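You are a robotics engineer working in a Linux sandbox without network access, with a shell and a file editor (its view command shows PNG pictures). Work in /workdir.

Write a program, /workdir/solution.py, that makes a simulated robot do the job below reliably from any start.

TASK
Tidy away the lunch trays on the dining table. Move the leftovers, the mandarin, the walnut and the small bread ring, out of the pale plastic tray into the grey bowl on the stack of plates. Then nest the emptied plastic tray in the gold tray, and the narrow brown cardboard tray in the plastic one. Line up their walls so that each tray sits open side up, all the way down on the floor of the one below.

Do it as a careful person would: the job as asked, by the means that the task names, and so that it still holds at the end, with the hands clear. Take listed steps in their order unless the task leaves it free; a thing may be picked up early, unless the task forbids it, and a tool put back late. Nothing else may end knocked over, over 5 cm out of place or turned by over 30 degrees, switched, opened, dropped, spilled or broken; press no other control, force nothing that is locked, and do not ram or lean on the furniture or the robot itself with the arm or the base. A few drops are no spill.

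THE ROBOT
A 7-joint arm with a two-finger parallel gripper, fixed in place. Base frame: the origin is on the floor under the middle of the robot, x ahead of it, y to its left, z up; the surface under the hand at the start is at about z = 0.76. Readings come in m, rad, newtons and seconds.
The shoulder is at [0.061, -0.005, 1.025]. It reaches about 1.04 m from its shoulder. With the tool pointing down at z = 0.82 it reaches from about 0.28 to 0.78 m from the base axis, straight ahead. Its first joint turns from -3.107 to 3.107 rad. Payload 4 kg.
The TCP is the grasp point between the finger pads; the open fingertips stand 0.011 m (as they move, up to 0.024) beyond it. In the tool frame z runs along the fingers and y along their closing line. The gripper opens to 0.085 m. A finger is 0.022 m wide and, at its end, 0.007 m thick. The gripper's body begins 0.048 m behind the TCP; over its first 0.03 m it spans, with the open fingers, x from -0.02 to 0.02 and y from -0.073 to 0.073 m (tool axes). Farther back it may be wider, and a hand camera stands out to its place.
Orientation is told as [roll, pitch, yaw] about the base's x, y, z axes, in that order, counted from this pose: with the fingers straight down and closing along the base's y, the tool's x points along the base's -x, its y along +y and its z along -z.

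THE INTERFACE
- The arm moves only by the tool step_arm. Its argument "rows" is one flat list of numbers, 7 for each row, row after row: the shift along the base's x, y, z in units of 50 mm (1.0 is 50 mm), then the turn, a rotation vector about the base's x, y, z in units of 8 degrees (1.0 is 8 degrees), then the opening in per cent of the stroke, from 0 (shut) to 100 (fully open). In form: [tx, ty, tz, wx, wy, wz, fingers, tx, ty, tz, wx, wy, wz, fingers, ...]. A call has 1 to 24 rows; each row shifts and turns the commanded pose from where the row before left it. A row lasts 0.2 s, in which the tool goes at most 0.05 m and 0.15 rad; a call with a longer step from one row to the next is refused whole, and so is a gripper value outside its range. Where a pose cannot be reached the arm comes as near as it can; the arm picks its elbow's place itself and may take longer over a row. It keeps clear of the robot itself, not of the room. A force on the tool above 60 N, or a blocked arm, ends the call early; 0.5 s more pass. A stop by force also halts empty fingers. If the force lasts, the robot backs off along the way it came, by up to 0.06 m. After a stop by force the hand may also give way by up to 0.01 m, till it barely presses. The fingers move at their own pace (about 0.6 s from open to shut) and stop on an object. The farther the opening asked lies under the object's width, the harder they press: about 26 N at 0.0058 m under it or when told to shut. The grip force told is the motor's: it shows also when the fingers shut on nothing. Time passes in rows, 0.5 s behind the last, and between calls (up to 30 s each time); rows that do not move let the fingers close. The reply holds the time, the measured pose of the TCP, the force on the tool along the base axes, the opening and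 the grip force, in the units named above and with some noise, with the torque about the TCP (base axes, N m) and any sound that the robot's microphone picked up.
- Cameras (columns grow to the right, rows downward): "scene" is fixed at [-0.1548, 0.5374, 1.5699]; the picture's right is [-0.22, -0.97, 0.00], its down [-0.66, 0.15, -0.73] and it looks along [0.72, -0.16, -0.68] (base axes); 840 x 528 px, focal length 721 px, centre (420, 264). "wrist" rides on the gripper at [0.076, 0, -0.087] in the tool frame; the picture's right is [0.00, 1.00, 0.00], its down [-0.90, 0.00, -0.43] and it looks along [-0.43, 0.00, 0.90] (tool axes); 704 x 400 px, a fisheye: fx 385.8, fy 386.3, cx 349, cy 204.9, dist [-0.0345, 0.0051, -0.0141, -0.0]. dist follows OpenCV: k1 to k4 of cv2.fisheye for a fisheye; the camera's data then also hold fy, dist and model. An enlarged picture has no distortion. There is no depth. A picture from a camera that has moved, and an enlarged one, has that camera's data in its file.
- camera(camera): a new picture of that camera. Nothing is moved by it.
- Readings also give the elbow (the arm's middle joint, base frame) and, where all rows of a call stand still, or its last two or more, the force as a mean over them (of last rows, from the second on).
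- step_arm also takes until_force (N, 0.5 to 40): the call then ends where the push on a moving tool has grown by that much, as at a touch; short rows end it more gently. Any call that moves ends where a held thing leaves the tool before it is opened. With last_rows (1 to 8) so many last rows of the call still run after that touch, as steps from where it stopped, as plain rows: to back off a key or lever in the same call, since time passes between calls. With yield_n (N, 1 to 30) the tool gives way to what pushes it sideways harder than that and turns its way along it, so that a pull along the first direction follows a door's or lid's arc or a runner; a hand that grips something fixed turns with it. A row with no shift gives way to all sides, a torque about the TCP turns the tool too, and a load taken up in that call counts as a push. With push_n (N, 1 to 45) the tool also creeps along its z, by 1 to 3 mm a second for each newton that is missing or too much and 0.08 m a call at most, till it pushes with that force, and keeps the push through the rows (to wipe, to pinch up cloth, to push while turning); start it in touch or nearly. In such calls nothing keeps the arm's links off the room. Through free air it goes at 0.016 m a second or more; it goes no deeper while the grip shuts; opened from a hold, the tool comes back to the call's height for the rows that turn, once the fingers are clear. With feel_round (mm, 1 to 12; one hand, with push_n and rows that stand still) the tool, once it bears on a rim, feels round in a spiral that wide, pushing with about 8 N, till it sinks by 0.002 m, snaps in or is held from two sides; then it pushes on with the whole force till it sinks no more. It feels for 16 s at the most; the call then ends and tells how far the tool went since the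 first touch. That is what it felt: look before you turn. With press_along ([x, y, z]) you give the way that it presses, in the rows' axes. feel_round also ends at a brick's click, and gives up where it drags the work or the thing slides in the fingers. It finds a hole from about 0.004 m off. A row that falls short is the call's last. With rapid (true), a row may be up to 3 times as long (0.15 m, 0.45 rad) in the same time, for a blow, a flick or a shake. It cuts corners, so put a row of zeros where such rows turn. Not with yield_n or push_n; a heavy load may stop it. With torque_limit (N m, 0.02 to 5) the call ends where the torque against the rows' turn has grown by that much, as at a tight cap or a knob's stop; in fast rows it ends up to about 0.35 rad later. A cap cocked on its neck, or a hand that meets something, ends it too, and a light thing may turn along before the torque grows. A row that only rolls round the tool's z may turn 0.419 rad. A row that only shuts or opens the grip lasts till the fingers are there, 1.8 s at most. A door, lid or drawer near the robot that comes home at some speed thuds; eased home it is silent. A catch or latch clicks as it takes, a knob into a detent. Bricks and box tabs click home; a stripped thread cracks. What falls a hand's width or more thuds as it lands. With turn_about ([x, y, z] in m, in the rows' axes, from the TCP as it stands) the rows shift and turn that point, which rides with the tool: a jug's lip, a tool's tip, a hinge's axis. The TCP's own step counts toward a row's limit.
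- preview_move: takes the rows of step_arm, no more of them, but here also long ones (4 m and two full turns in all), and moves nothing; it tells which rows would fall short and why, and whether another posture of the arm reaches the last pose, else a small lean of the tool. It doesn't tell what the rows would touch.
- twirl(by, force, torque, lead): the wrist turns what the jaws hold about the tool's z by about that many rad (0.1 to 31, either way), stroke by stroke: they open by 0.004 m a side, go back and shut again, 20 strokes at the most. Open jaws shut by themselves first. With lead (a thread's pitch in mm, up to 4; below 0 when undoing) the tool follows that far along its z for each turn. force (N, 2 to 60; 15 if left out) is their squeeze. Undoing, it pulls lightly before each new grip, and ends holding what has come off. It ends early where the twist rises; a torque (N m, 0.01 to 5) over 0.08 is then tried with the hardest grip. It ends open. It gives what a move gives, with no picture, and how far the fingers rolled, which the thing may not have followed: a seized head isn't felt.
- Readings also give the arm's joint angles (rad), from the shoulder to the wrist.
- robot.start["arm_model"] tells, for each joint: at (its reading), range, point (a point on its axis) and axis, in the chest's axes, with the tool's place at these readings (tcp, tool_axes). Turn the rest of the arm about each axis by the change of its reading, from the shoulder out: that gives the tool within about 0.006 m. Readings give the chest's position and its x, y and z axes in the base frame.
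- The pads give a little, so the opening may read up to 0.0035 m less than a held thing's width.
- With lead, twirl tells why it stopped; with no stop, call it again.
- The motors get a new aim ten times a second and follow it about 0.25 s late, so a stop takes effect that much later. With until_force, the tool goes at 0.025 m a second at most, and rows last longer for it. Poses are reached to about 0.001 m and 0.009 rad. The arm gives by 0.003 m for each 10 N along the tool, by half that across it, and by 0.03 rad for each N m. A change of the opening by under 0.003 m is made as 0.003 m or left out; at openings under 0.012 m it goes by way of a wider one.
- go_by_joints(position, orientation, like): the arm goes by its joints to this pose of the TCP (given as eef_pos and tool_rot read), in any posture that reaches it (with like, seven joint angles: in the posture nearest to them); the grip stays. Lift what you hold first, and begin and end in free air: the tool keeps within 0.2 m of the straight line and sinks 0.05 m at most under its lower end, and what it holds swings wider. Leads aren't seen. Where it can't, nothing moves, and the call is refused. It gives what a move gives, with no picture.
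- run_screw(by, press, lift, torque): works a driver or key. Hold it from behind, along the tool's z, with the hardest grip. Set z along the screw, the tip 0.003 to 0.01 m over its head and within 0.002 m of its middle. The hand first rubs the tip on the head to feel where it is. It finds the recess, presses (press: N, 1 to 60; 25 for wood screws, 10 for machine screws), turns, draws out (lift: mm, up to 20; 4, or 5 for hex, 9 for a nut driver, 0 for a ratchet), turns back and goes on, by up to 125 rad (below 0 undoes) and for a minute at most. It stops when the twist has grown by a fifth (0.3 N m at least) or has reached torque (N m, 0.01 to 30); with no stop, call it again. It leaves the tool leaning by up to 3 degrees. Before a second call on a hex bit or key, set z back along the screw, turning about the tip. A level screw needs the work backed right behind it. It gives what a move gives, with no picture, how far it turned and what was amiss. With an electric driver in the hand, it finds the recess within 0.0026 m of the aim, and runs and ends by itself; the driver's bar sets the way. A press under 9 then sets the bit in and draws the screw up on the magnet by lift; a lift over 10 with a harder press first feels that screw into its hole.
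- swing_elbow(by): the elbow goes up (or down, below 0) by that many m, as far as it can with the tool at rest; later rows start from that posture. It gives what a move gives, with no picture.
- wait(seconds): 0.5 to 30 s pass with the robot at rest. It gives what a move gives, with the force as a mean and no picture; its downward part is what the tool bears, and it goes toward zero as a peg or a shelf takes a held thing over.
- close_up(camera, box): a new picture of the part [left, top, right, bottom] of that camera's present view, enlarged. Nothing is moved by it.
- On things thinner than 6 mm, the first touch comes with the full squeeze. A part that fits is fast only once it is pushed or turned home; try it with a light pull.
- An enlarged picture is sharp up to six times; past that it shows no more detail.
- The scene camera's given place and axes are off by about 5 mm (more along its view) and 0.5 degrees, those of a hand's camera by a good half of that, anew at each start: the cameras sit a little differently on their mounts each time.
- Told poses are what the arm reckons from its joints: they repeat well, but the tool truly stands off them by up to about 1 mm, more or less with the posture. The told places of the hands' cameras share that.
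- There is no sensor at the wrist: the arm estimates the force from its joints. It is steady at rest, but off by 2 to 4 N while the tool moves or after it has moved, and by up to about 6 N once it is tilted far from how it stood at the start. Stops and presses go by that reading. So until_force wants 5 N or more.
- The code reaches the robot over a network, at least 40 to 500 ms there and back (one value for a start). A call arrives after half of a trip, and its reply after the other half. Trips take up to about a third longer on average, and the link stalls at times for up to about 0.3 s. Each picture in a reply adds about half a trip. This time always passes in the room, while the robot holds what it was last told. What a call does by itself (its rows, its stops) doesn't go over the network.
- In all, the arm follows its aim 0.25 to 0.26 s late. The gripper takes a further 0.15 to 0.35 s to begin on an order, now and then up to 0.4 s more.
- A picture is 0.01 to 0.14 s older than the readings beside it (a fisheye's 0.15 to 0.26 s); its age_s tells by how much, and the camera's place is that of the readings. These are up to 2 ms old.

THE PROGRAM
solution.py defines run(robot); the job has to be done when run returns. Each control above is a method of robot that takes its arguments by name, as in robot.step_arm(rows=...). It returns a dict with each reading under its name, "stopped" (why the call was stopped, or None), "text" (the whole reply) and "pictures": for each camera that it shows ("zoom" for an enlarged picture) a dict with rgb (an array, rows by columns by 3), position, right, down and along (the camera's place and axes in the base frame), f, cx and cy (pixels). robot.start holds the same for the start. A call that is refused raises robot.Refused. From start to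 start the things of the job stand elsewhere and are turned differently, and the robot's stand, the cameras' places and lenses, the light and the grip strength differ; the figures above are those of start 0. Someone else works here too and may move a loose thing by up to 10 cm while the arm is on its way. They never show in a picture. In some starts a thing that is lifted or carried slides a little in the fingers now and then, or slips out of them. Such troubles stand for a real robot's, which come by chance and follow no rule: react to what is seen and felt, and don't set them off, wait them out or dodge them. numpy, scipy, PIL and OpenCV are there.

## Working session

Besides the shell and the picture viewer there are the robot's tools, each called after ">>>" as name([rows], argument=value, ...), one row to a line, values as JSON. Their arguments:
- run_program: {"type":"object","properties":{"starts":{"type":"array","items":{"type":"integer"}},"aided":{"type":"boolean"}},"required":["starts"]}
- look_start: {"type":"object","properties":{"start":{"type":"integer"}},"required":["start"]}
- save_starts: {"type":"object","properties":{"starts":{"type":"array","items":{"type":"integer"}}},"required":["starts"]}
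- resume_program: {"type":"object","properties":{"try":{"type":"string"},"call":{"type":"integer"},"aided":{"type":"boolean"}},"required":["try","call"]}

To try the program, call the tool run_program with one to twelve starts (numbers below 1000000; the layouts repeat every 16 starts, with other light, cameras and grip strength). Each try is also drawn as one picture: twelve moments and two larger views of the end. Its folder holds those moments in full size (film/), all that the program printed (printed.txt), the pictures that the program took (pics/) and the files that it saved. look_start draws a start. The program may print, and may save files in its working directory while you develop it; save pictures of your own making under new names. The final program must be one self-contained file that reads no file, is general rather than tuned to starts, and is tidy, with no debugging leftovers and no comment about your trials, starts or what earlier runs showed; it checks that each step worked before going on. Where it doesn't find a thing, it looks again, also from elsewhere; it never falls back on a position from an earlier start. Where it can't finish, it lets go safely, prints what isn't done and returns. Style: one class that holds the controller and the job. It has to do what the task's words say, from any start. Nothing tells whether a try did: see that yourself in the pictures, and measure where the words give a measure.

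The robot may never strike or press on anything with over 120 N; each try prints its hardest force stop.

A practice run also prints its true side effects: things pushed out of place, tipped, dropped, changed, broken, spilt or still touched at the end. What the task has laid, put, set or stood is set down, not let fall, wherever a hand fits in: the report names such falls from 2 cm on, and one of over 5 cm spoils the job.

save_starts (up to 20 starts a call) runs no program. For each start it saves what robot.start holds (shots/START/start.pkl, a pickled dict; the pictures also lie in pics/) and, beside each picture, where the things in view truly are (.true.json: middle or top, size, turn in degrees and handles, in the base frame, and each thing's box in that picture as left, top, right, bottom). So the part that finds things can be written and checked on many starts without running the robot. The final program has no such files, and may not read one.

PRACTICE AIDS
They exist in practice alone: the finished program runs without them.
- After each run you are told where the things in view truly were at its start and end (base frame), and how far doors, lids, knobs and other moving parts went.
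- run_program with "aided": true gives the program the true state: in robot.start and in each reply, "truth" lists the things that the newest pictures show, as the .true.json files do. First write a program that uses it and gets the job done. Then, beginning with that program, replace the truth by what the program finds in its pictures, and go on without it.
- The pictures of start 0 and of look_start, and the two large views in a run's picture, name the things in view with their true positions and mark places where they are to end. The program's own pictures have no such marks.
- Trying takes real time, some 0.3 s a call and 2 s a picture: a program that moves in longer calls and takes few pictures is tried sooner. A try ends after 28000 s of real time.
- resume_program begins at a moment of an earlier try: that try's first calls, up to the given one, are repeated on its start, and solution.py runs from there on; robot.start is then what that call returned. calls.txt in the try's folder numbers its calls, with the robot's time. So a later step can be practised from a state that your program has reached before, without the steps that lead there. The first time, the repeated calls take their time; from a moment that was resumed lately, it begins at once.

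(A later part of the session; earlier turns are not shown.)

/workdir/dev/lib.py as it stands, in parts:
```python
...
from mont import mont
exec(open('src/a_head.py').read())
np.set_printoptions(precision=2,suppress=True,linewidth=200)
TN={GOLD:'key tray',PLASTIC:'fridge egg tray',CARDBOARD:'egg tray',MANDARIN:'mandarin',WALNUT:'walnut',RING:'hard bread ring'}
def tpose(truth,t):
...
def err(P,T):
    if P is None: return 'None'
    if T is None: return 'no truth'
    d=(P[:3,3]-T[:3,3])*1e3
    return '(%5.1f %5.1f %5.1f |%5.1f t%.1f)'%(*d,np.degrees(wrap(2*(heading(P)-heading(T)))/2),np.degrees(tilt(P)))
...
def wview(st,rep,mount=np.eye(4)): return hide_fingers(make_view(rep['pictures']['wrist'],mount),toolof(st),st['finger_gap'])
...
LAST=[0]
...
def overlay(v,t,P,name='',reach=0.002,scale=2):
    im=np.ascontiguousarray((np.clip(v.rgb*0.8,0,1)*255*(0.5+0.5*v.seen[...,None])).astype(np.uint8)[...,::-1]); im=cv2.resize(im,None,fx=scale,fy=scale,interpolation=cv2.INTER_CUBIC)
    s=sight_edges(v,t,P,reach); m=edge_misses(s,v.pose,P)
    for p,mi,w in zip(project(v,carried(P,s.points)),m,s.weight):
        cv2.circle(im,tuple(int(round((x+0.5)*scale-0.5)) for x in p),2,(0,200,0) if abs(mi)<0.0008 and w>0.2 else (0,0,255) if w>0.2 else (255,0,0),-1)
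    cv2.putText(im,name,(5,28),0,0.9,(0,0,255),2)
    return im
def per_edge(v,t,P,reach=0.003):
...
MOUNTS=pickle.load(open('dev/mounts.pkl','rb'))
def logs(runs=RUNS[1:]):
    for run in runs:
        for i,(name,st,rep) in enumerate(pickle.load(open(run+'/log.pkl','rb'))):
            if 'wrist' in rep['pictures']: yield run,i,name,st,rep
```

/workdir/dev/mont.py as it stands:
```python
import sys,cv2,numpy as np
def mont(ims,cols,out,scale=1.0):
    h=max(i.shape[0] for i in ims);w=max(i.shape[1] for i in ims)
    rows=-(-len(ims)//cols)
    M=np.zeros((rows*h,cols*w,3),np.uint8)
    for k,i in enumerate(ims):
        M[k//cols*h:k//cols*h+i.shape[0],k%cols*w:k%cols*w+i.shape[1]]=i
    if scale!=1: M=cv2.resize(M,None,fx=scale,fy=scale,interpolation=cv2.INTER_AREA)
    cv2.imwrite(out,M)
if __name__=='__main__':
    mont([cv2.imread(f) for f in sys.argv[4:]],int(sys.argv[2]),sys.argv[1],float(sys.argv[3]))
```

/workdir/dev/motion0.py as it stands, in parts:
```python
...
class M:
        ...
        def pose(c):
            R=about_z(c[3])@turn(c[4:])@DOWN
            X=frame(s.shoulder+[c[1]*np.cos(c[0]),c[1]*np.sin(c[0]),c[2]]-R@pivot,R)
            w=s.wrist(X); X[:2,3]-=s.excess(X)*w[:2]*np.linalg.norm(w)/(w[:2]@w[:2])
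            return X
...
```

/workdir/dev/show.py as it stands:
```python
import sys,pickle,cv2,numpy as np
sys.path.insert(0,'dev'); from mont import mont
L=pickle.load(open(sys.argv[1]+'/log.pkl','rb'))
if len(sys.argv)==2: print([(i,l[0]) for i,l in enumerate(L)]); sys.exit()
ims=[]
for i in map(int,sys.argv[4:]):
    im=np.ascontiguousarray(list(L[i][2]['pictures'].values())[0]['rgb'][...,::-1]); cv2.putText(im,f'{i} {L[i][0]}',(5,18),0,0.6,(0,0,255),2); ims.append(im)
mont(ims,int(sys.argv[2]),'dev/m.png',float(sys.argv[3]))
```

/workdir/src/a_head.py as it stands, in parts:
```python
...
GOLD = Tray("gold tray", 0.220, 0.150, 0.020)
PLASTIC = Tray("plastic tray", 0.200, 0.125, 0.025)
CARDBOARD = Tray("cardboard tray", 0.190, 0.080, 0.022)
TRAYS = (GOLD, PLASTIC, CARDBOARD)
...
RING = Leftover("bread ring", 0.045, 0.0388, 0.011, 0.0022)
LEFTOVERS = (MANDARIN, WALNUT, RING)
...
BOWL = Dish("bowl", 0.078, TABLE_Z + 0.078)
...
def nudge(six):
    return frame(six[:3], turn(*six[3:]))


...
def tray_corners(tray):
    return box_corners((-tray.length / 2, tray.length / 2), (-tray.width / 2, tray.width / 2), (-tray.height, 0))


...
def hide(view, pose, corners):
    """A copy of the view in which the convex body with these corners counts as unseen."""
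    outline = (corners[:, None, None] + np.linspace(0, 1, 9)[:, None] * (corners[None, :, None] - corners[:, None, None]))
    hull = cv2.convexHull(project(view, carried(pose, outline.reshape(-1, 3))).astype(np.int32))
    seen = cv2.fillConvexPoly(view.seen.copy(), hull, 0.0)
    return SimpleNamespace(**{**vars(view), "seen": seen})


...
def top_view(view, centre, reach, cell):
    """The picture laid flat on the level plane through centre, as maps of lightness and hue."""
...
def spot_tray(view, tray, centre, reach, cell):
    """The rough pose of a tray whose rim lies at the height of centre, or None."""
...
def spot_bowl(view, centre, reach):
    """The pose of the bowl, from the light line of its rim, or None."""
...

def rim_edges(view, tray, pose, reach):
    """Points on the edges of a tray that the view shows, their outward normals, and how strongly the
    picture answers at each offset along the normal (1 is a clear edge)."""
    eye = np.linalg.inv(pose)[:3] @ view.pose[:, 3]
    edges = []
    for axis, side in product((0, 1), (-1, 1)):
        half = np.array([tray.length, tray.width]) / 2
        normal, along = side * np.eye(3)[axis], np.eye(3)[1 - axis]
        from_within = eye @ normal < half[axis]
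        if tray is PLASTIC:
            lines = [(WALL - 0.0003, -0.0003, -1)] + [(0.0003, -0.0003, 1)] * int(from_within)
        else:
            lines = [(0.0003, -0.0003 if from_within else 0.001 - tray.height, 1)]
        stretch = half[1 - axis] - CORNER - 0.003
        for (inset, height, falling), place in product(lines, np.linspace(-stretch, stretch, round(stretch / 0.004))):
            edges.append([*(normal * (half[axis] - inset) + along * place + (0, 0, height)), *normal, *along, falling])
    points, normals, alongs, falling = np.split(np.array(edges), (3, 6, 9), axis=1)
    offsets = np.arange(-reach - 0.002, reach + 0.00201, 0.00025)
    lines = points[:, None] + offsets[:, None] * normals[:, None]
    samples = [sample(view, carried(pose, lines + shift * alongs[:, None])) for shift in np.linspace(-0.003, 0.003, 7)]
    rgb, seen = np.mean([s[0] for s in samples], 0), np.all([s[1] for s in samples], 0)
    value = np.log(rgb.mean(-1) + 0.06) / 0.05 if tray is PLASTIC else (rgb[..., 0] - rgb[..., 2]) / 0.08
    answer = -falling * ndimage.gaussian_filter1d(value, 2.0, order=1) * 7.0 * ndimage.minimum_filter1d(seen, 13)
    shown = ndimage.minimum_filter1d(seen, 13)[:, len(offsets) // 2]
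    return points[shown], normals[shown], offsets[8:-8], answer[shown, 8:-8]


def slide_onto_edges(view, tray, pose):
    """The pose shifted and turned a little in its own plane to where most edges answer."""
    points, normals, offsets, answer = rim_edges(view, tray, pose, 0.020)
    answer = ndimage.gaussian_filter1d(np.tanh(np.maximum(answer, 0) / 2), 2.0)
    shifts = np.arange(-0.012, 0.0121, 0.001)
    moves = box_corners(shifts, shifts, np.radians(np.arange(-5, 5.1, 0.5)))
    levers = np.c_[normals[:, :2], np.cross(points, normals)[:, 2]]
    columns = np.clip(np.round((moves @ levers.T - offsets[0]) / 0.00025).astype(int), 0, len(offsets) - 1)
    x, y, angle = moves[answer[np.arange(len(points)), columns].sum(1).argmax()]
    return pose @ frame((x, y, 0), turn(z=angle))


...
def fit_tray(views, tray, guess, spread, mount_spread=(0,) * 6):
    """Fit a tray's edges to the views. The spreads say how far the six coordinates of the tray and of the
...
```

```bash
cd /workdir; cat > dev/t6.py <<'E'
from lib import *
src=open('src/a_head.py').read()
i=src.index('def rim_edges'); j=src.index('def slide_onto')
DATA={}
for run,k,name,st,rep in logs():
    if name=='cal' or name=='plastic' or name.startswith(('look','pre ')): DATA.setdefault(run,[]).append((name,st,rep))
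for top,low in (((0.0003,-0.0003),(0.0003,0.001)),((0.0003,-0.0003),(0.0003,0.004)),((0.0,0.0),(0.0005,0.003)),((0.0,0.0),(0.001,0.002)),((0.0,0.0),(0.0,0.006))):
    exec(src[i:j].replace('[(0.0003, -0.0003 if from_within else 0.001 - tray.height, 1)]',f'[({top[0]},{top[1]},1) if from_within else ({low[0]},{low[1]}-tray.height,1)]'))
    E={t:[] for t in TRAYS}; sup=[]
    for run,L in DATA.items():
        cal=[l for l in L if l[0]=='cal']; T=tpose(cal[0][2]['truth'],CARDBOARD)
        views=[wview(l[1],l[2]) for l in cal]
        F=fit_tray(views,CARDBOARD,T,(0.02,0.02,0,0,0,0.1),(0.004,0.004,0.004,0.008,0.008,0.008)); sup.append(F.support)
        for name,st,rep in L:
            for t in TRAYS:
                if name in('look '+TN[t],'pre '+TN[t]) or (name=='plastic' and t is PLASTIC):
                    T=tpose(rep['truth'],t); G=fit_tray([wview(st,rep,F.mount)],t,T,(0.02,0.02,0.005,0,0,0.1))
                    E[t].append([*(G.pose[:3,3]-T[:3,3])*1e3,G.support])
    print(top,low,np.array(sup))
    for t in TRAYS: print('   ',t.name,'mean',np.mean(E[t],0),'std',np.std(E[t],0),'max',np.abs(E[t]).max(0))
E
python3 dev/t6.py
```

```text
(0.0003, -0.0003) (0.0003, 0.001) [0.68 0.93 0.87 0.55 0.98 0.97]
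    gold tray mean [ 0.35 -0.01  0.65  0.94] std [0.5  0.58 0.62 0.1 ] max [0.99 0.93 1.74 1.  ]
    plastic tray mean [0.24 0.3  0.96 0.8 ] std [0.74 0.55 1.09 0.12] max [1.82 1.35 3.1  0.96]
    cardboard tray mean [-0.04  0.37  0.    0.94] std [0.52 0.96 1.21 0.14] max [1.09 2.28 3.42 1.  ]
(0.0003, -0.0003) (0.0003, 0.004) [0.68 0.93 0.87 0.55 0.98 0.97]
    gold tray mean [ 0.35 -0.01  0.65  0.94] std [0.5  0.58 0.62 0.1 ] max [0.99 0.93 1.74 1.  ]
    plastic tray mean [0.24 0.3  0.96 0.8 ] std [0.74 0.55 1.09 0.12] max [1.82 1.35 3.1  0.96]
    cardboard tray mean [-0.04  0.37  0.    0.94] std [0.52 0.96 1.21 0.14] max [1.09 2.28 3.42 1.  ]
(0.0, 0.0) (0.0005, 0.003) [0.68 0.93 0.87 0.55 0.98 0.97]
    gold tray mean [ 0.35 -0.01  0.65  0.94] std [0.5  0.58 0.62 0.1 ] max [0.99 0.93 1.74 1.  ]
    plastic tray mean [0.24 0.3  0.96 0.8 ] std [0.74 0.55 1.09 0.12] max [1.82 1.35 3.1  0.96]
    cardboard tray mean [-0.04  0.37  0.    0.94] std [0.52 0.96 1.21 0.14] max [1.09 2.28 3.42 1.  ]
(0.0, 0.0) (0.001, 0.002) [0.68 0.93 0.87 0.55 0.98 0.97]
    gold tray mean [ 0.35 -0.01  0.65  0.94] std [0.5  0.58 0.62 0.1 ] max [0.99 0.93 1.74 1.  ]
    plastic tray mean [0.24 0.3  0.96 0.8 ] std [0.74 0.55 1.09 0.12] max [1.82 1.35 3.1  0.96]
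    cardboard tray mean [-0.04  0.37  0.    0.94] std [0.52 0.96 1.21 0.14] max [1.09 2.28 3.42 1.  ]
(0.0, 0.0) (0.0, 0.006) [0.68 0.93 0.87 0.55 0.98 0.97]
    gold tray mean [ 0.35 -0.01  0.65  0.94] std [0.5  0.58 0.62 0.1 ] max [0.99 0.93 1.74 1.  ]
    plastic tray mean [0.24 0.3  0.96 0.8 ] std [0.74 0.55 1.09 0.12] max [1.82 1.35 3.1  0.96]
    cardboard tray mean [-0.04  0.37  0.    0.94] std [0.52 0.96 1.21 0.14] max [1.09 2.28 3.42 1.  ]
```

```bash
cd /workdir; sed -i "s/^from lib import \*/from lib import *\nimport lib/; s/-tray.height,1)\]'))/-tray.height,1)]'),lib.__dict__)/" dev/t6.py; python3 dev/t6.py
```

```text
(0.0003, -0.0003) (0.0003, 0.001) [0.68 0.93 0.87 0.55 0.98 0.97]
    gold tray mean [ 0.35 -0.01  0.65  0.94] std [0.5  0.58 0.62 0.1 ] max [0.99 0.93 1.74 1.  ]
    plastic tray mean [0.24 0.3  0.96 0.8 ] std [0.74 0.55 1.09 0.12] max [1.82 1.35 3.1  0.96]
    cardboard tray mean [-0.04  0.37  0.    0.94] std [0.52 0.96 1.21 0.14] max [1.09 2.28 3.42 1.  ]
(0.0003, -0.0003) (0.0003, 0.004) [0.97 0.97 0.89 0.8  0.99 1.  ]
    gold tray mean [ 0.21 -0.18  0.36  0.94] std [0.62 0.47 0.51 0.1 ] max [1.05 0.91 0.95 1.  ]
    plastic tray mean [0.12 0.2  0.65 0.8 ] std [0.7  0.53 1.02 0.12] max [1.9  1.15 2.23 0.96]
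    cardboard tray mean [-0.05  0.19  0.01  0.96] std [0.54 0.74 0.52 0.1 ] max [1.38 1.03 1.42 1.  ]
(0.0, 0.0) (0.0005, 0.003) [0.95 0.97 0.82 0.66 1.   1.  ]
    gold tray mean [ 0.2  -0.35  0.36  0.92] std [0.65 0.42 0.55 0.16] max [0.96 0.91 1.25 1.  ]
    plastic tray mean [0.17 0.22 1.74 0.8 ] std [0.69 0.5  0.98 0.12] max [2.06 1.11 3.13 0.96]
    cardboard tray mean [-0.    0.19 -0.15  0.94] std [0.64 0.8  0.41 0.14] max [1.55 1.32 1.38 1.  ]
(0.0, 0.0) (0.001, 0.002) [0.97 0.97 0.92 0.66 0.98 0.8 ]
    gold tray mean [ 0.07 -0.6   0.07  0.94] std [0.75 0.45 0.74 0.08] max [0.95 1.05 1.11 1.  ]
    plastic tray mean [0.05 0.06 1.4  0.81] std [0.67 0.52 0.97 0.11] max [1.85 1.06 2.77 0.96]
    cardboard tray mean [-0.03  0.09 -0.37  0.95] std [0.81 0.81 0.4  0.06] max [1.72 1.54 1.08 1.  ]
(0.0, 0.0) (0.0, 0.006) [0.95 0.97 0.92 0.66 0.98 1.  ]
    gold tray mean [ 0.29 -0.27  0.39  0.92] std [0.55 0.47 0.52 0.12] max [1.04 0.9  1.14 1.  ]
    plastic tray mean [0.23 0.28 1.93 0.81] std [0.72 0.5  0.92 0.12] max [2.02 1.22 3.52 0.96]
    cardboard tray mean [ 0.02  0.21 -0.1   0.91] std [0.47 0.75 0.61 0.18] max [1.21 1.31 1.36 1.  ]
```

```bash
cd /workdir; sed -i 's/else 0.001 - tray.height, 1)/else WALL - tray.height, 1)/' src/a_head.py; python3 dev/t3.py >/dev/null; cat > dev/t7.py <<'E'
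from lib import *
ims=[]
for run,i,name,st,rep in logs():
    if name in('bowl','over mandarin','after mandarin','over walnut','after hard bread ring'):
        v=wview(st,rep,MOUNTS[run]); T=tpose(rep['truth'],BOWL)
        if T is None: print(run,name,'no truth'); continue
        t0=time.time(); P=spot_bowl(v,T[:3,3]+[0.015,-0.01,0],0.04)
        print(run[-7:],'%-22s'%name,'h %.2f'%(v.pose[2,3]-T[2,3]),err(P,T),'%.2f'%LAST[0],'%.2fs'%(time.time()-t0))
        if name in('bowl','after hard bread ring'): ims.append(np.ascontiguousarray(rep['pictures']['wrist']['rgb'][...,::-1]))
mont(ims,4,'dev/m.png',0.68)
E
python3 dev/t7.py
```

```text
_start5 bowl                   h 0.22 (  1.0  -1.0   0.0 |  0.0 t0.0) 0.92 0.02s
_start5 over mandarin          h 0.14 ( -1.0  -1.0   0.0 |  0.0 t0.0) 0.61 0.02s
_start5 after mandarin         h 0.14 ( -1.0  -1.0   0.0 |  0.0 t0.0) 0.60 0.01s
_start5 over walnut            h 0.13 ( -2.0  -1.0   0.0 |  0.0 t0.0) 0.50 0.01s
_start5 after hard bread ring  h 0.13 (  0.0  -1.0   0.0 |  0.0 t0.0) 0.56 0.01s
_start6 bowl                   h 0.22 (  0.0   1.0   0.0 |  0.0 t0.0) 0.95 0.01s
_start6 over mandarin          h 0.14 (  0.0   0.0   0.0 |  0.0 t0.0) 0.61 0.01s
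_start6 after mandarin         h 0.14 (  0.0   0.0   0.0 |  0.0 t0.0) 0.66 0.01s
_start6 over walnut            h 0.13 (  0.0   1.0   0.0 |  0.0 t0.0) 0.51 0.01s
_start6 after hard bread ring  h 0.13 (  1.0   0.0   0.0 |  0.0 t0.0) 0.57 0.01s
_start8 bowl                   h 0.22 (  1.0   0.0   0.0 |  0.0 t0.0) 0.97 0.01s
_start8 over mandarin          h 0.14 (  1.0   1.0   0.0 |  0.0 t0.0) 0.54 0.01s
_start8 after mandarin         h 0.14 (  1.0   2.0   0.0 |  0.0 t0.0) 0.61 0.01s
_start8 over walnut            h 0.13 (  1.0   0.0   0.0 |  0.0 t0.0) 0.52 0.01s
_start8 after hard bread ring  h 0.12 (  2.0   0.0   0.0 |  0.0 t0.0) 0.56 0.01s
start12 bowl                   h 0.23 ( -1.0   0.0   0.0 |  0.0 t0.0) 0.96 0.01s
start12 over mandarin          h 0.15 (  1.0   0.0   0.0 |  0.0 t0.0) 0.53 0.01s
start12 after mandarin         h 0.15 (  0.0   1.0   0.0 |  0.0 t0.0) 0.57 0.01s
start12 over walnut            h 0.14 (  0.0  -1.0   0.0 |  0.0 t0.0) 0.54 0.01s
start12 after hard bread ring  h 0.13 (  0.0   0.0   0.0 |  0.0 t0.0) 0.58 0.01s
start14 bowl                   h 0.22 (  0.0   1.0   0.0 |  0.0 t0.0) 0.88 0.01s
start14 over mandarin          h 0.14 ( -1.0   1.0   0.0 |  0.0 t0.0) 0.62 0.01s
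start14 after mandarin         h 0.14 (  0.0   1.0   0.0 |  0.0 t0.0) 0.63 0.01s
start14 over walnut            h 0.13 ( -1.0   1.0   0.0 |  0.0 t0.0) 0.46 0.01s
start14 after hard bread ring  h 0.13 (  0.0  -1.0   0.0 |  0.0 t0.0) 0.51 0.01s
_start1 bowl                   h 0.22 (  1.0  -1.0   0.0 |  0.0 t0.0) 0.93 0.01s
_start1 over mandarin          h 0.14 (  1.0  -1.0   0.0 |  0.0 t0.0) 0.62 0.01s
_start1 after mandarin         h 0.14 (  0.0   1.0   0.0 |  0.0 t0.0) 0.67 0.02s
_start1 over walnut            h 0.13 (  0.0  -1.0   0.0 |  0.0 t0.0) 0.50 0.01s
_start1 after hard bread ring  h 0.13 (  1.0   0.0   0.0 |  0.0 t0.0) 0.56 0.02s
```

View /workdir/dev/m.png

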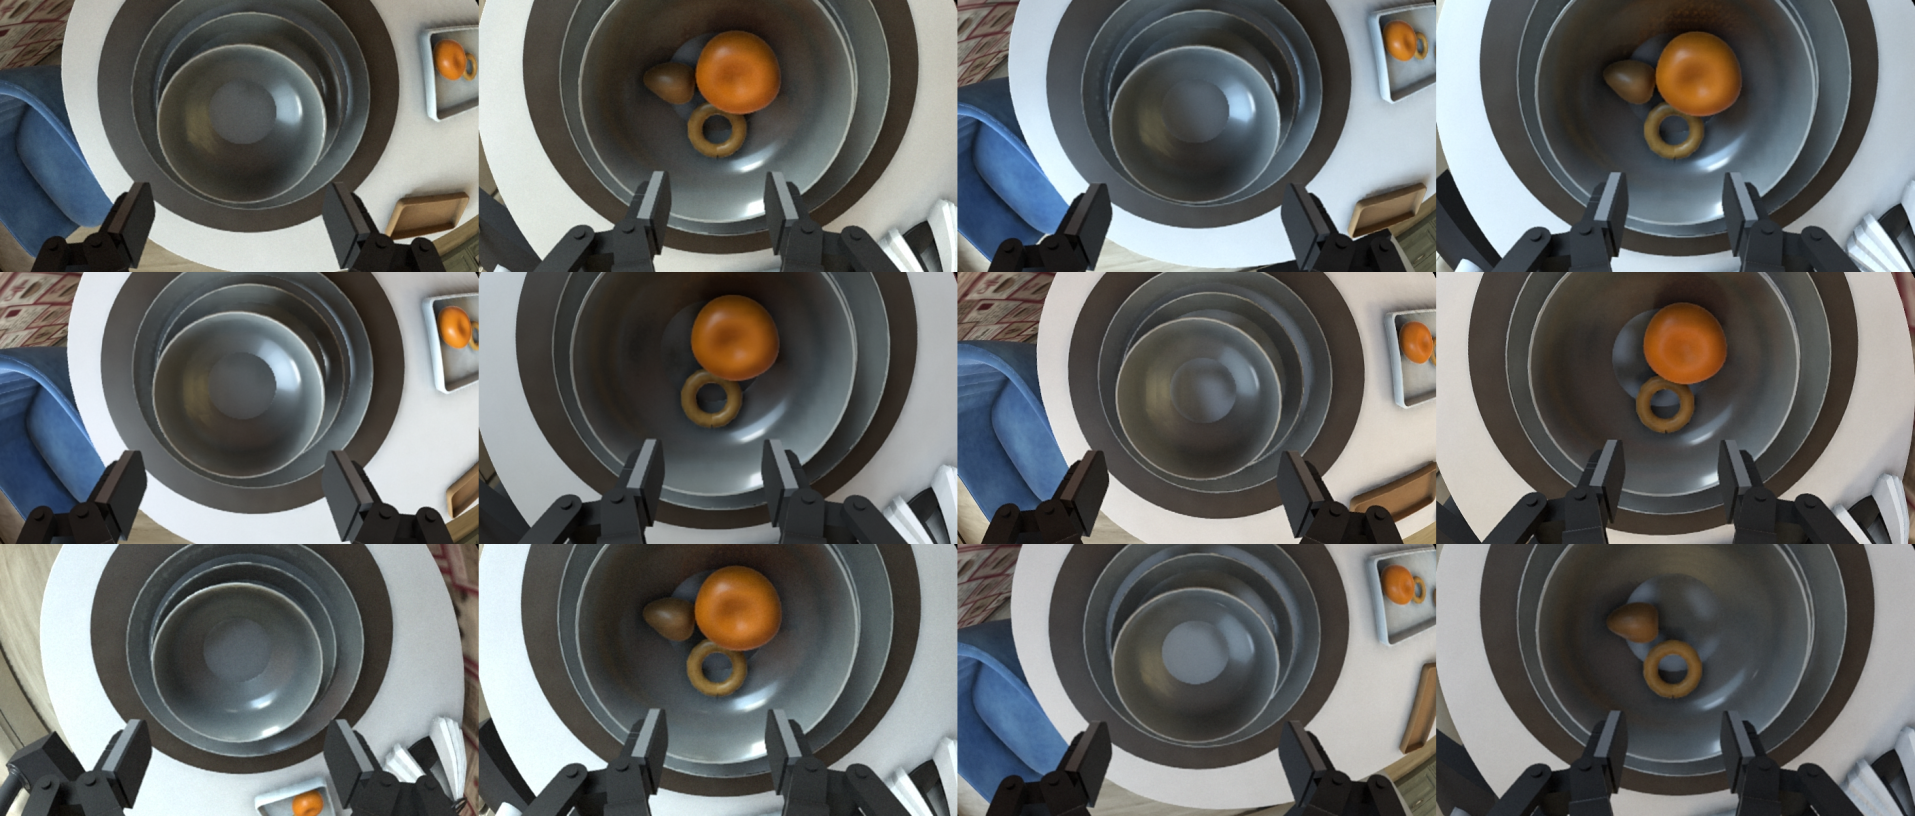

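```bash
cd /workdir; cat > dev/t8.py <<'E'
from lib import *
rows=[];ims=[]
for run,i,name,st,rep in logs():
    if name in('plastic','hover walnut','pre hard bread ring','after hard bread ring'):
        v=wview(st,rep,MOUNTS[run]); out=''
        for t in LEFTOVERS:
            T=tpose(rep['truth'],t)
            if T is None or np.linalg.norm(T[:2,3]-st['eef_pos'][:2])>0.12: out+=' '*46; continue
            top=top_view(v,T[:3,3],0.04,0.001); r=np.linalg.norm(top.points-T[:3,3],axis=-1)
            m=((r>0.012)&(r<0.018) if t is RING else r<t.width/2-0.003)&top.seen
            o=(r>t.length/2+0.003)&(r<t.length/2+0.008)&top.seen
            if m.sum()<10: out+=' '*46; continue
            out+=' | L%5.2f W%4.2f(%4.2f) R%4.2f Y%5.2f T%4.2f bgW%5.2f'%(np.median(top.light[m]),np.median(top.warm[m]),np.percentile(top.warm[m],10),np.median(top.red[m]),np.median(top.yellow[m]),np.median(top.tint[m]),np.median(top.warm[o]))
            if name in('plastic','after hard bread ring') and t is not RING or name=='pre hard bread ring' and t is RING:
                ims.append(cv2.applyColorMap((np.clip((top.warm+0.3)/1.8,0,1)*255*top.seen).astype(np.uint8),cv2.COLORMAP_TURBO))
        print(run[-3:],name[:7].ljust(7),out)
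mont(ims,10,'dev/m.png',2)
E
python3 dev/t8.py
```

```text
rt5 plastic  | L-0.91 W1.45(0.94) R0.59 Y 0.25 T0.61 bgW 0.17 | L-0.73 W0.63(0.32) R0.27 Y 0.07 T0.31 bgW-0.10 | L-0.69 W0.88(0.64) R0.32 Y 0.26 T0.45 bgW 0.02
rt5 hover w                                                | L-0.67 W0.63(0.34) R0.27 Y 0.08 T0.32 bgW-0.11 | L-0.60 W0.86(0.61) R0.30 Y 0.26 T0.46 bgW-0.07
rt5 pre har                                                                                              | L-0.56 W0.93(0.66) R0.33 Y 0.26 T0.51 bgW-0.01
rt5 after h  | L-0.85 W1.55(1.22) R0.54 Y 0.43 T0.68 bgW 0.30 | L-1.08 W0.68(0.43) R0.28 Y 0.12 T0.22 bgW 0.17 | L-0.88 W0.82(0.57) R0.28 Y 0.25 T0.33 bgW-0.02
rt6 plastic  | L-0.92 W1.40(0.82) R0.61 Y 0.17 T0.60 bgW 0.18 | L-0.77 W0.61(0.31) R0.28 Y 0.04 T0.30 bgW-0.10 | L-0.68 W0.87(0.63) R0.31 Y 0.26 T0.44 bgW 0.02
rt6 hover w                                                | L-0.66 W0.63(0.30) R0.27 Y 0.09 T0.33 bgW-0.09 | L-0.57 W0.88(0.64) R0.30 Y 0.28 T0.48 bgW-0.08
rt6 pre har                                                                                              | L-0.53 W0.90(0.69) R0.30 Y 0.29 T0.50 bgW-0.05
rt6 after h  | L-0.81 W1.54(1.23) R0.53 Y 0.44 T0.69 bgW 0.25 | L-1.03 W0.65(0.37) R0.27 Y 0.12 T0.23 bgW 0.17 | L-0.80 W0.77(0.50) R0.24 Y 0.26 T0.33 bgW-0.06
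rt8 plastic  | L-0.93 W1.39(0.88) R0.59 Y 0.20 T0.58 bgW 0.22 | L-0.69 W0.62(0.26) R0.27 Y 0.06 T0.31 bgW-0.08 | L-0.66 W0.88(0.63) R0.30 Y 0.29 T0.45 bgW 0.01
rt8 hover w                                                | L-0.69 W0.61(0.32) R0.26 Y 0.08 T0.32 bgW-0.08 | L-0.58 W0.85(0.60) R0.28 Y 0.29 T0.46 bgW-0.08
rt8 pre har                                                | L-0.84 W0.65(0.54) R0.33 Y 0.01 T0.31 bgW 0.01 | L-0.54 W0.93(0.75) R0.31 Y 0.30 T0.53 bgW-0.03
rt8 after h  | L-0.91 W1.64(1.29) R0.55 Y 0.51 T0.67 bgW 0.23                                               | L-0.88 W0.82(0.52) R0.26 Y 0.28 T0.32 bgW-0.01
t12 plastic  | L-0.80 W1.41(1.00) R0.56 Y 0.28 T0.66 bgW 0.06 | L-0.63 W0.68(0.36) R0.29 Y 0.10 T0.35 bgW-0.11 | L-0.56 W0.84(0.66) R0.29 Y 0.27 T0.47 bgW-0.05
t12 hover w                                                | L-0.67 W0.63(0.35) R0.28 Y 0.09 T0.32 bgW-0.12 | L-0.55 W0.78(0.62) R0.27 Y 0.25 T0.44 bgW-0.09
t12 pre har                                                | L-0.80 W0.69(0.53) R0.29 Y 0.09 T0.31 bgW-0.16 | L-0.58 W0.82(0.59) R0.28 Y 0.25 T0.43 bgW-0.08
t12 after h  | L-0.86 W1.50(1.14) R0.55 Y 0.40 T0.66 bgW 0.16                                               | L-0.92 W0.78(0.58) R0.28 Y 0.21 T0.31 bgW-0.06
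t14 plastic  | L-0.80 W1.37(1.05) R0.56 Y 0.23 T0.65 bgW 0.04 | L-0.43 W0.62(0.35) R0.26 Y 0.09 T0.39 bgW-0.09 | L-0.64 W0.85(0.68) R0.30 Y 0.25 T0.45 bgW-0.03
t14 hover w                                                | L-0.63 W0.63(0.33) R0.28 Y 0.06 T0.33 bgW-0.06 | L-0.56 W0.87(0.69) R0.31 Y 0.25 T0.50 bgW-0.05
t14 pre har                                                                                              | L-0.61 W0.91(0.65) R0.32 Y 0.25 T0.50 bgW-0.03
t14 after h  | L-0.81 W1.53(1.21) R0.54 Y 0.42 T0.69 bgW 0.24 | L-1.02 W0.64(0.42) R0.26 Y 0.10 T0.22 bgW 0.14 | L-0.78 W0.79(0.56) R0.26 Y 0.25 T0.36 bgW-0.03
rt1 plastic  | L-0.78 W1.36(0.97) R0.57 Y 0.23 T0.66 bgW 0.06 | L-0.63 W0.65(0.39) R0.28 Y 0.09 T0.34 bgW-0.10 | L-0.53 W0.83(0.62) R0.29 Y 0.25 T0.47 bgW-0.03
rt1 hover w  | L-0.83 W1.31(0.86) R0.55 Y 0.21 T0.61 bgW-0.02 | L-0.66 W0.60(0.30) R0.27 Y 0.07 T0.30 bgW-0.13 | L-0.64 W0.80(0.59) R0.30 Y 0.22 T0.43 bgW-0.07
rt1 pre har  | L-0.91 W1.22(0.82) R0.54 Y 0.12 T0.52 bgW 0.08                                               | L-0.75 W0.88(0.61) R0.32 Y 0.24 T0.41 bgW-0.02
rt1 after h                                                | L-0.94 W0.64(0.41) R0.27 Y 0.11 T0.24 bgW 0.05 | L-0.78 W0.77(0.58) R0.27 Y 0.24 T0.34 bgW-0.08
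```

View /workdir/dev/m.png

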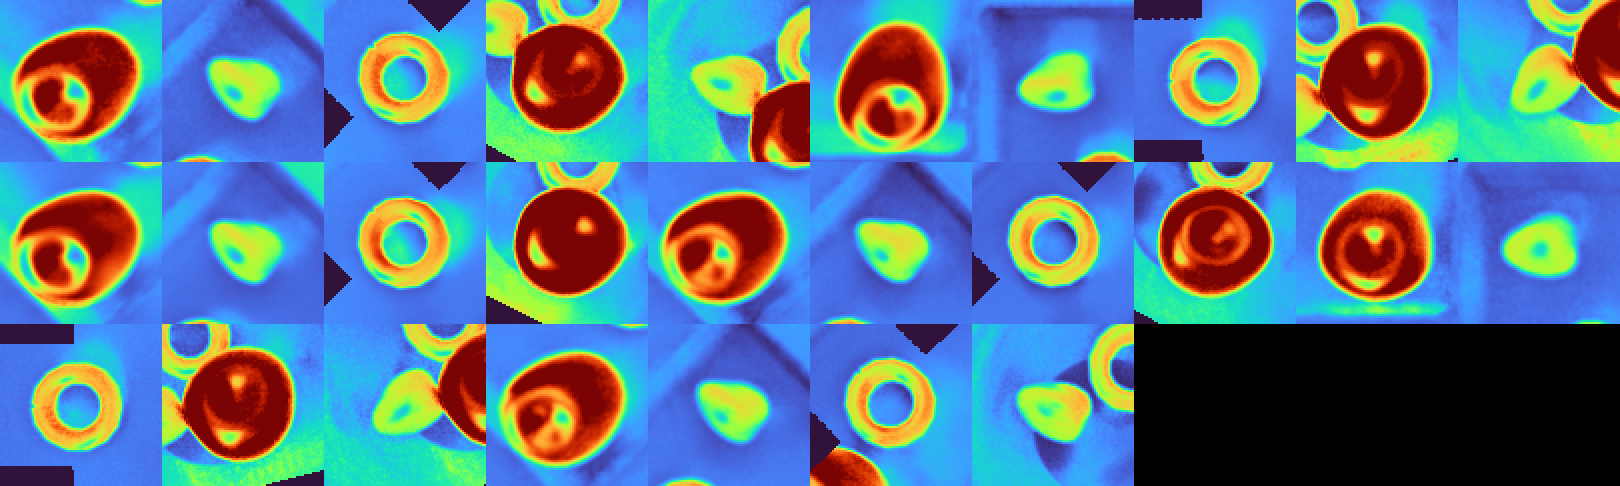

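```bash
cd /workdir; python3 dev/show.py runs/006_start5 4 0.68 41 43 45 47 48 51 55 57 59 61 62 63 66 69 46 60
```

```text
(no output)
```

View /workdir/dev/m.png

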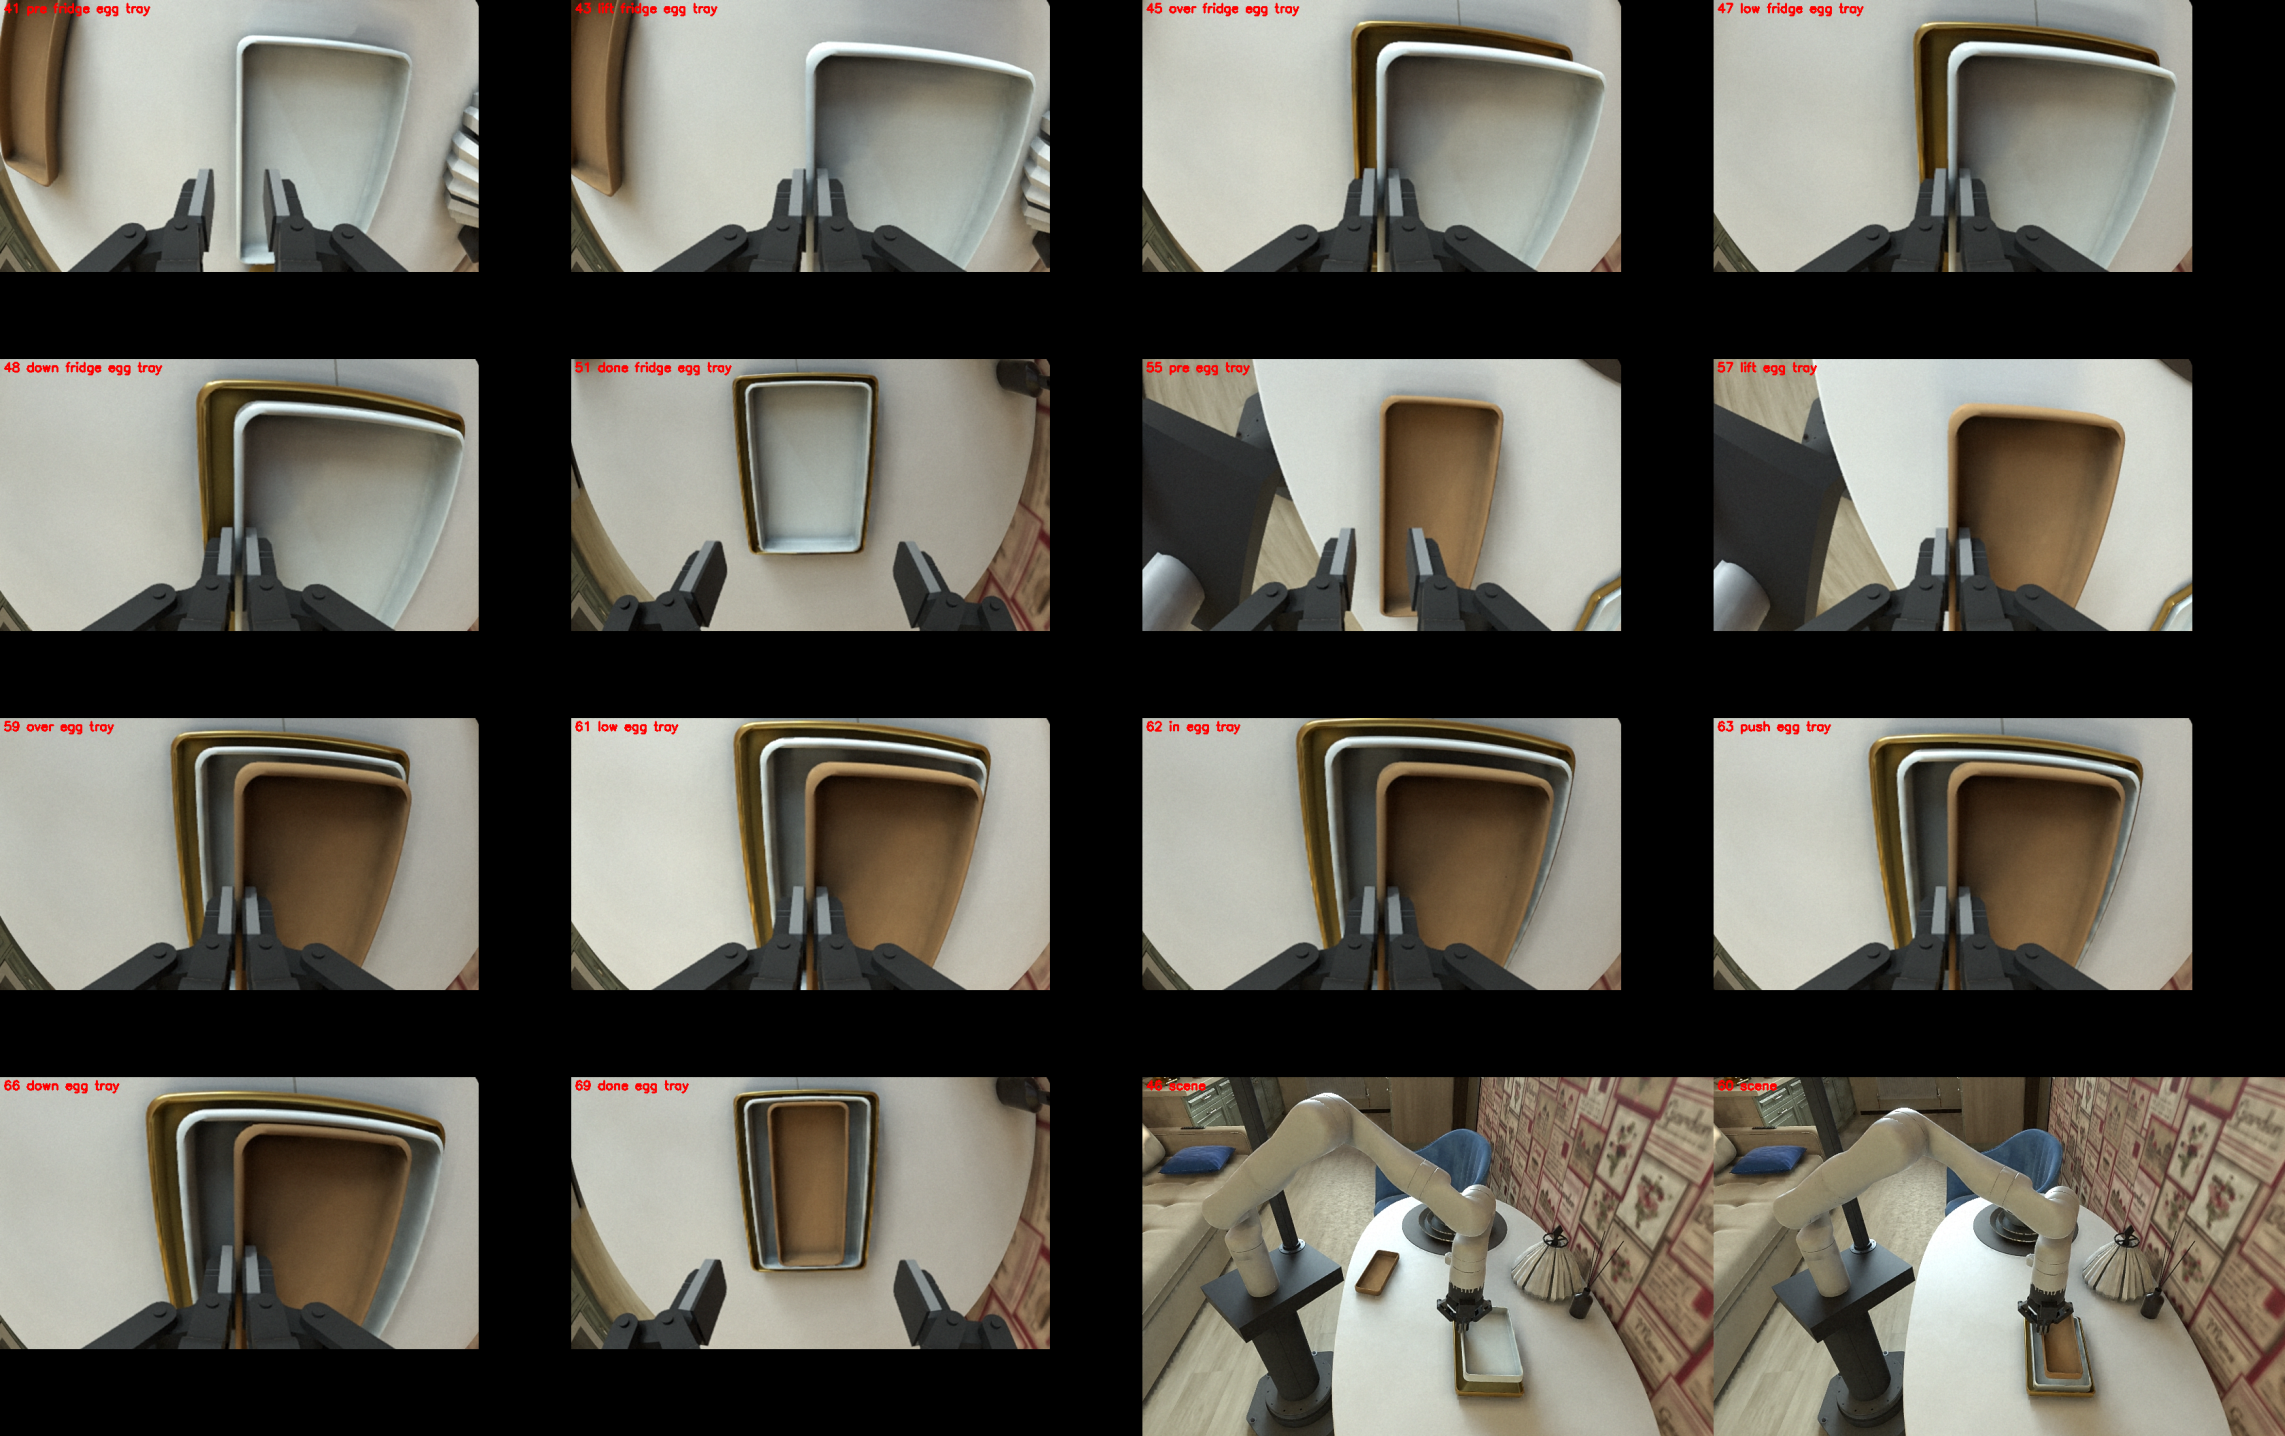

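```bash
cd /workdir; cat > dev/t9.py <<'E'
from lib import *
for run,i,name,st,rep in logs():
    for t,b in ((PLASTIC,GOLD),(CARDBOARD,PLASTIC)):
        if name in('lift '+TN[t],'over '+TN[t]):
            v=wview(st,rep,MOUNTS[run]); T=tpose(rep['truth'],t); B=tpose(rep['truth'],b)
            o=[o for o in rep['truth'] if o['name']==TN[t] and 'centre' in o][0]
            F=fit_tray([v],t,T@nudge([0.003,0,0.002,0,0.02,0]),(0.01,0.002,0.005,0.02,0.1,0.01))
            out='%s %-22s hand %s tt%d %.2f %d'%(run[-3:],name,err(F.pose,T),o['tilt'],F.support,F.count)
            if name.startswith('over'):
                h=hide(v,F.pose,tray_corners(t)*[1.01,1.02,1])
                P=spot_tray(h,b,B[:3,3],0.25,0.002); sc=LAST[0]
                Q=slide_onto_edges(h,b,B@nudge([0.004,-0.005,0,0,0,0.03])); G=fit_tray([h],b,Q,(0.02,0.02,0,0,0,0.1))
                out+=' | target spot %s %.2f slide %s fit %s %.2f %d'%(err(P,B),sc,err(Q,B),err(G.pose,B),G.support,G.count)
            print(out)
E
python3 dev/t9.py
```

```text
rt5 lift fridge egg tray   hand (  0.6  -0.4   0.1 | -0.0 t0.3) tt0 0.83 32
rt5 over fridge egg tray   hand ( -0.5  -0.1  -0.6 |  0.1 t0.5) tt1 0.50 29 | target spot None 0.30 slide ( -0.9  -0.6   0.0 | -0.8 t0.0) fit ( -0.3  -0.6   0.0 | -0.5 t0.0) 1.00 25
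rt5 lift egg tray          hand ( -0.3  -0.1   0.5 |  0.0 t0.1) tt0 1.00 17
rt5 over egg tray          hand ( -0.2  -0.4   0.2 | -0.0 t0.1) tt0 1.00 17 | target spot None 0.32 slide ( -6.2   5.4   0.0 | -0.8 t0.0) fit ( -5.9   6.3   0.0 | -0.6 t0.0) 0.62 29
rt6 lift fridge egg tray   hand (  0.5   0.0   0.9 |  0.2 t0.4) tt1 0.58 31
rt6 over fridge egg tray   hand (  0.4  -0.7  -0.1 | -0.1 t2.0) tt3 0.58 32 | target spot None 0.30 slide (  1.3   0.7   0.0 |  0.2 t0.0) fit (  0.7   0.1   0.0 | -0.2 t0.0) 1.00 25
rt6 lift egg tray          hand (  0.7   1.0   1.2 | -0.0 t0.6) tt0 1.00 17
rt6 over egg tray          hand (  0.6   0.3   1.1 |  0.1 t0.9) tt0 1.00 17 | target spot None 0.32 slide (  3.0   7.6   0.0 |  0.2 t0.0) fit (  3.9   8.1   0.0 | -0.2 t0.0) 0.71 30
rt8 lift fridge egg tray   hand (  0.8  -0.2   0.8 |  0.2 t1.1) tt0 0.50 19
rt8 over fridge egg tray   hand ( -0.3   0.0   0.3 |  0.1 t0.3) tt1 0.75 29 | target spot None 0.30 slide ( -0.2  -1.1   0.0 |  0.2 t0.0) fit ( -0.1  -0.8   0.0 |  0.1 t0.0) 1.00 25
rt8 lift egg tray          hand (  0.3  -0.5  -0.1 |  0.1 t0.2) tt0 1.00 17
rt8 over egg tray          hand ( -0.5  -0.3   1.9 | -0.1 t1.2) tt0 0.90 16 | target spot None 0.29 slide (  0.3  -2.0   0.0 | -0.3 t0.0) fit (  0.9  -2.1   0.0 | -0.9 t0.0) 0.69 21
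t12 lift fridge egg tray   hand (  0.7   1.4  -1.1 |  0.0 t0.5) tt1 0.67 29
t12 over fridge egg tray   hand (  1.0  -0.5  -2.3 | -0.4 t0.8) tt1 0.64 28 | target spot None 0.28 slide (  1.3  -0.6   0.0 | -0.3 t0.0) fit (  0.9  -0.2   0.0 | -0.4 t0.0) 1.00 25
t12 lift egg tray          hand ( -0.3   1.5   0.4 | -0.1 t0.5) tt0 1.00 17
t12 over egg tray          hand (  1.1   0.5   0.9 |  0.0 t0.6) tt0 1.00 17 | target spot None 0.32 slide (  6.5   5.0   0.0 | -1.8 t0.0) fit (  8.6   3.8   0.0 | -0.3 t0.0) 0.69 30
t14 lift fridge egg tray   hand ( -0.5  -0.1  -0.0 |  0.1 t0.4) tt1 0.58 30
t14 over fridge egg tray   hand ( -0.5   0.8   0.1 |  0.0 t0.7) tt1 0.79 31 | target spot None 0.26 slide (  0.6   1.0   0.0 |  0.2 t0.0) fit (  0.4   0.9   0.0 |  0.1 t0.0) 1.00 24
t14 lift egg tray          hand ( -0.8   0.3   1.1 |  0.0 t0.7) tt0 1.00 16
t14 over egg tray          hand (  0.0   0.3   1.4 |  0.1 t1.0) tt0 1.00 17 | target spot None 0.27 slide (  7.2  -3.9   0.0 |  2.2 t0.0) fit (  8.6  -3.6   0.0 |  0.1 t0.0) 0.61 23
rt1 lift fridge egg tray   hand (  0.4   1.3   3.2 | -0.0 t3.0) tt1 0.29 18
rt1 over fridge egg tray   hand (  0.5  -1.6   0.7 | -0.2 t1.5) tt2 0.46 23 | target spot None 0.32 slide (  0.9  -0.2   0.0 |  0.7 t0.0) fit (  0.5  -0.5   0.0 |  0.2 t0.0) 1.00 24
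rt1 lift egg tray          hand (  0.0  -1.4   0.9 | -0.2 t0.2) tt0 1.00 17
rt1 over egg tray          hand (  4.5   8.2   2.2 | -0.2 t0.9) tt2 0.67 15 | target spot None 0.31 slide (  2.6   7.8   0.0 |  0.2 t0.0) fit (  2.6   7.8   0.0 | -0.8 t0.0) 0.00 12
```

```bash
cd /workdir; cat > dev/t10.py <<'E'
from lib import *
ims=[]
for run,i,name,st,rep in logs():
    t=PLASTIC
    if (run[-2:],name[:4]) in(('t8','lift'),('t1','lift'),('t1','over'),('t5','over')) and name.endswith(TN[t]):
        v=wview(st,rep,MOUNTS[run]); T=tpose(rep['truth'],t)
        F=fit_tray([v],t,T,(0.01,0.002,0.005,0.02,0.1,0.01))
        ims.append(overlay(v,t,F.pose,run+name)[:,500:]); print(run,name)
        for e in per_edge(v,t,F.pose): print('   ',e[0],e[1],e[2],'%.2f %.2f slope %.2f'%e[3:])
mont(ims,2,'dev/m.png',0.8)
E
python3 dev/t10.py
```

```text
runs/006_start5 over fridge egg tray
    [-1.  -0.   3.7 -0.3] 12 12 0.75 0.86 slope -0.12
    [-0.  -1.   0.3 -0.3] 4 4 0.37 0.12 slope 0.01
    [-0.  -1.   3.7 -0.3] 4 4 -0.25 0.11 slope -0.02
    [ 0.   1.   0.3 -0.3] 8 7 -0.25 0.12 slope 1.23
    [ 0.   1.   3.7 -0.3] 8 8 0.50 0.18 slope 1.20
runs/006_start8 lift fridge egg tray
    [-0.  -1.   0.3 -0.3] 4 0 nan nan slope 0.00
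    [-0.  -1.   3.7 -0.3] 4 4 0.00 0.00 slope -0.03
    [ 0.   1.   0.3 -0.3] 8 8 0.00 0.25 slope 1.31
    [ 0.   1.   3.7 -0.3] 8 6 -1.12 0.13 slope 1.28
    [ 1.   0.   3.7 -0.3] 12 12 -1.00 1.04 slope -0.07
runs/006_start1 lift fridge egg tray
    [-1.  -0.   3.7 -0.3] 12 12 -0.00 0.11 slope -0.05
    [-0.  -1.   0.3 -0.3] 4 2 0.75 0.00 slope 0.02
    [-0.  -1.   3.7 -0.3] 4 4 0.00 0.00 slope -0.02
    [ 0.   1.   0.3 -0.3] 8 0 nan nan slope 1.18
    [ 0.   1.   3.7 -0.3] 8 4 -0.00 1.23 slope 1.15
runs/006_start1 over fridge egg tray
    [-1.  -0.   3.7 -0.3] 12 12 0.00 0.14 slope -0.06
    [-0.  -1.   0.3 -0.3] 4 4 -0.25 0.00 slope 0.03
    [-0.  -1.   3.7 -0.3] 4 4 0.63 0.73 slope -0.00
    [ 0.   1.   0.3 -0.3] 8 0 nan nan slope 1.16
    [ 0.   1.   3.7 -0.3] 8 5 0.00 1.87 slope 1.13
```

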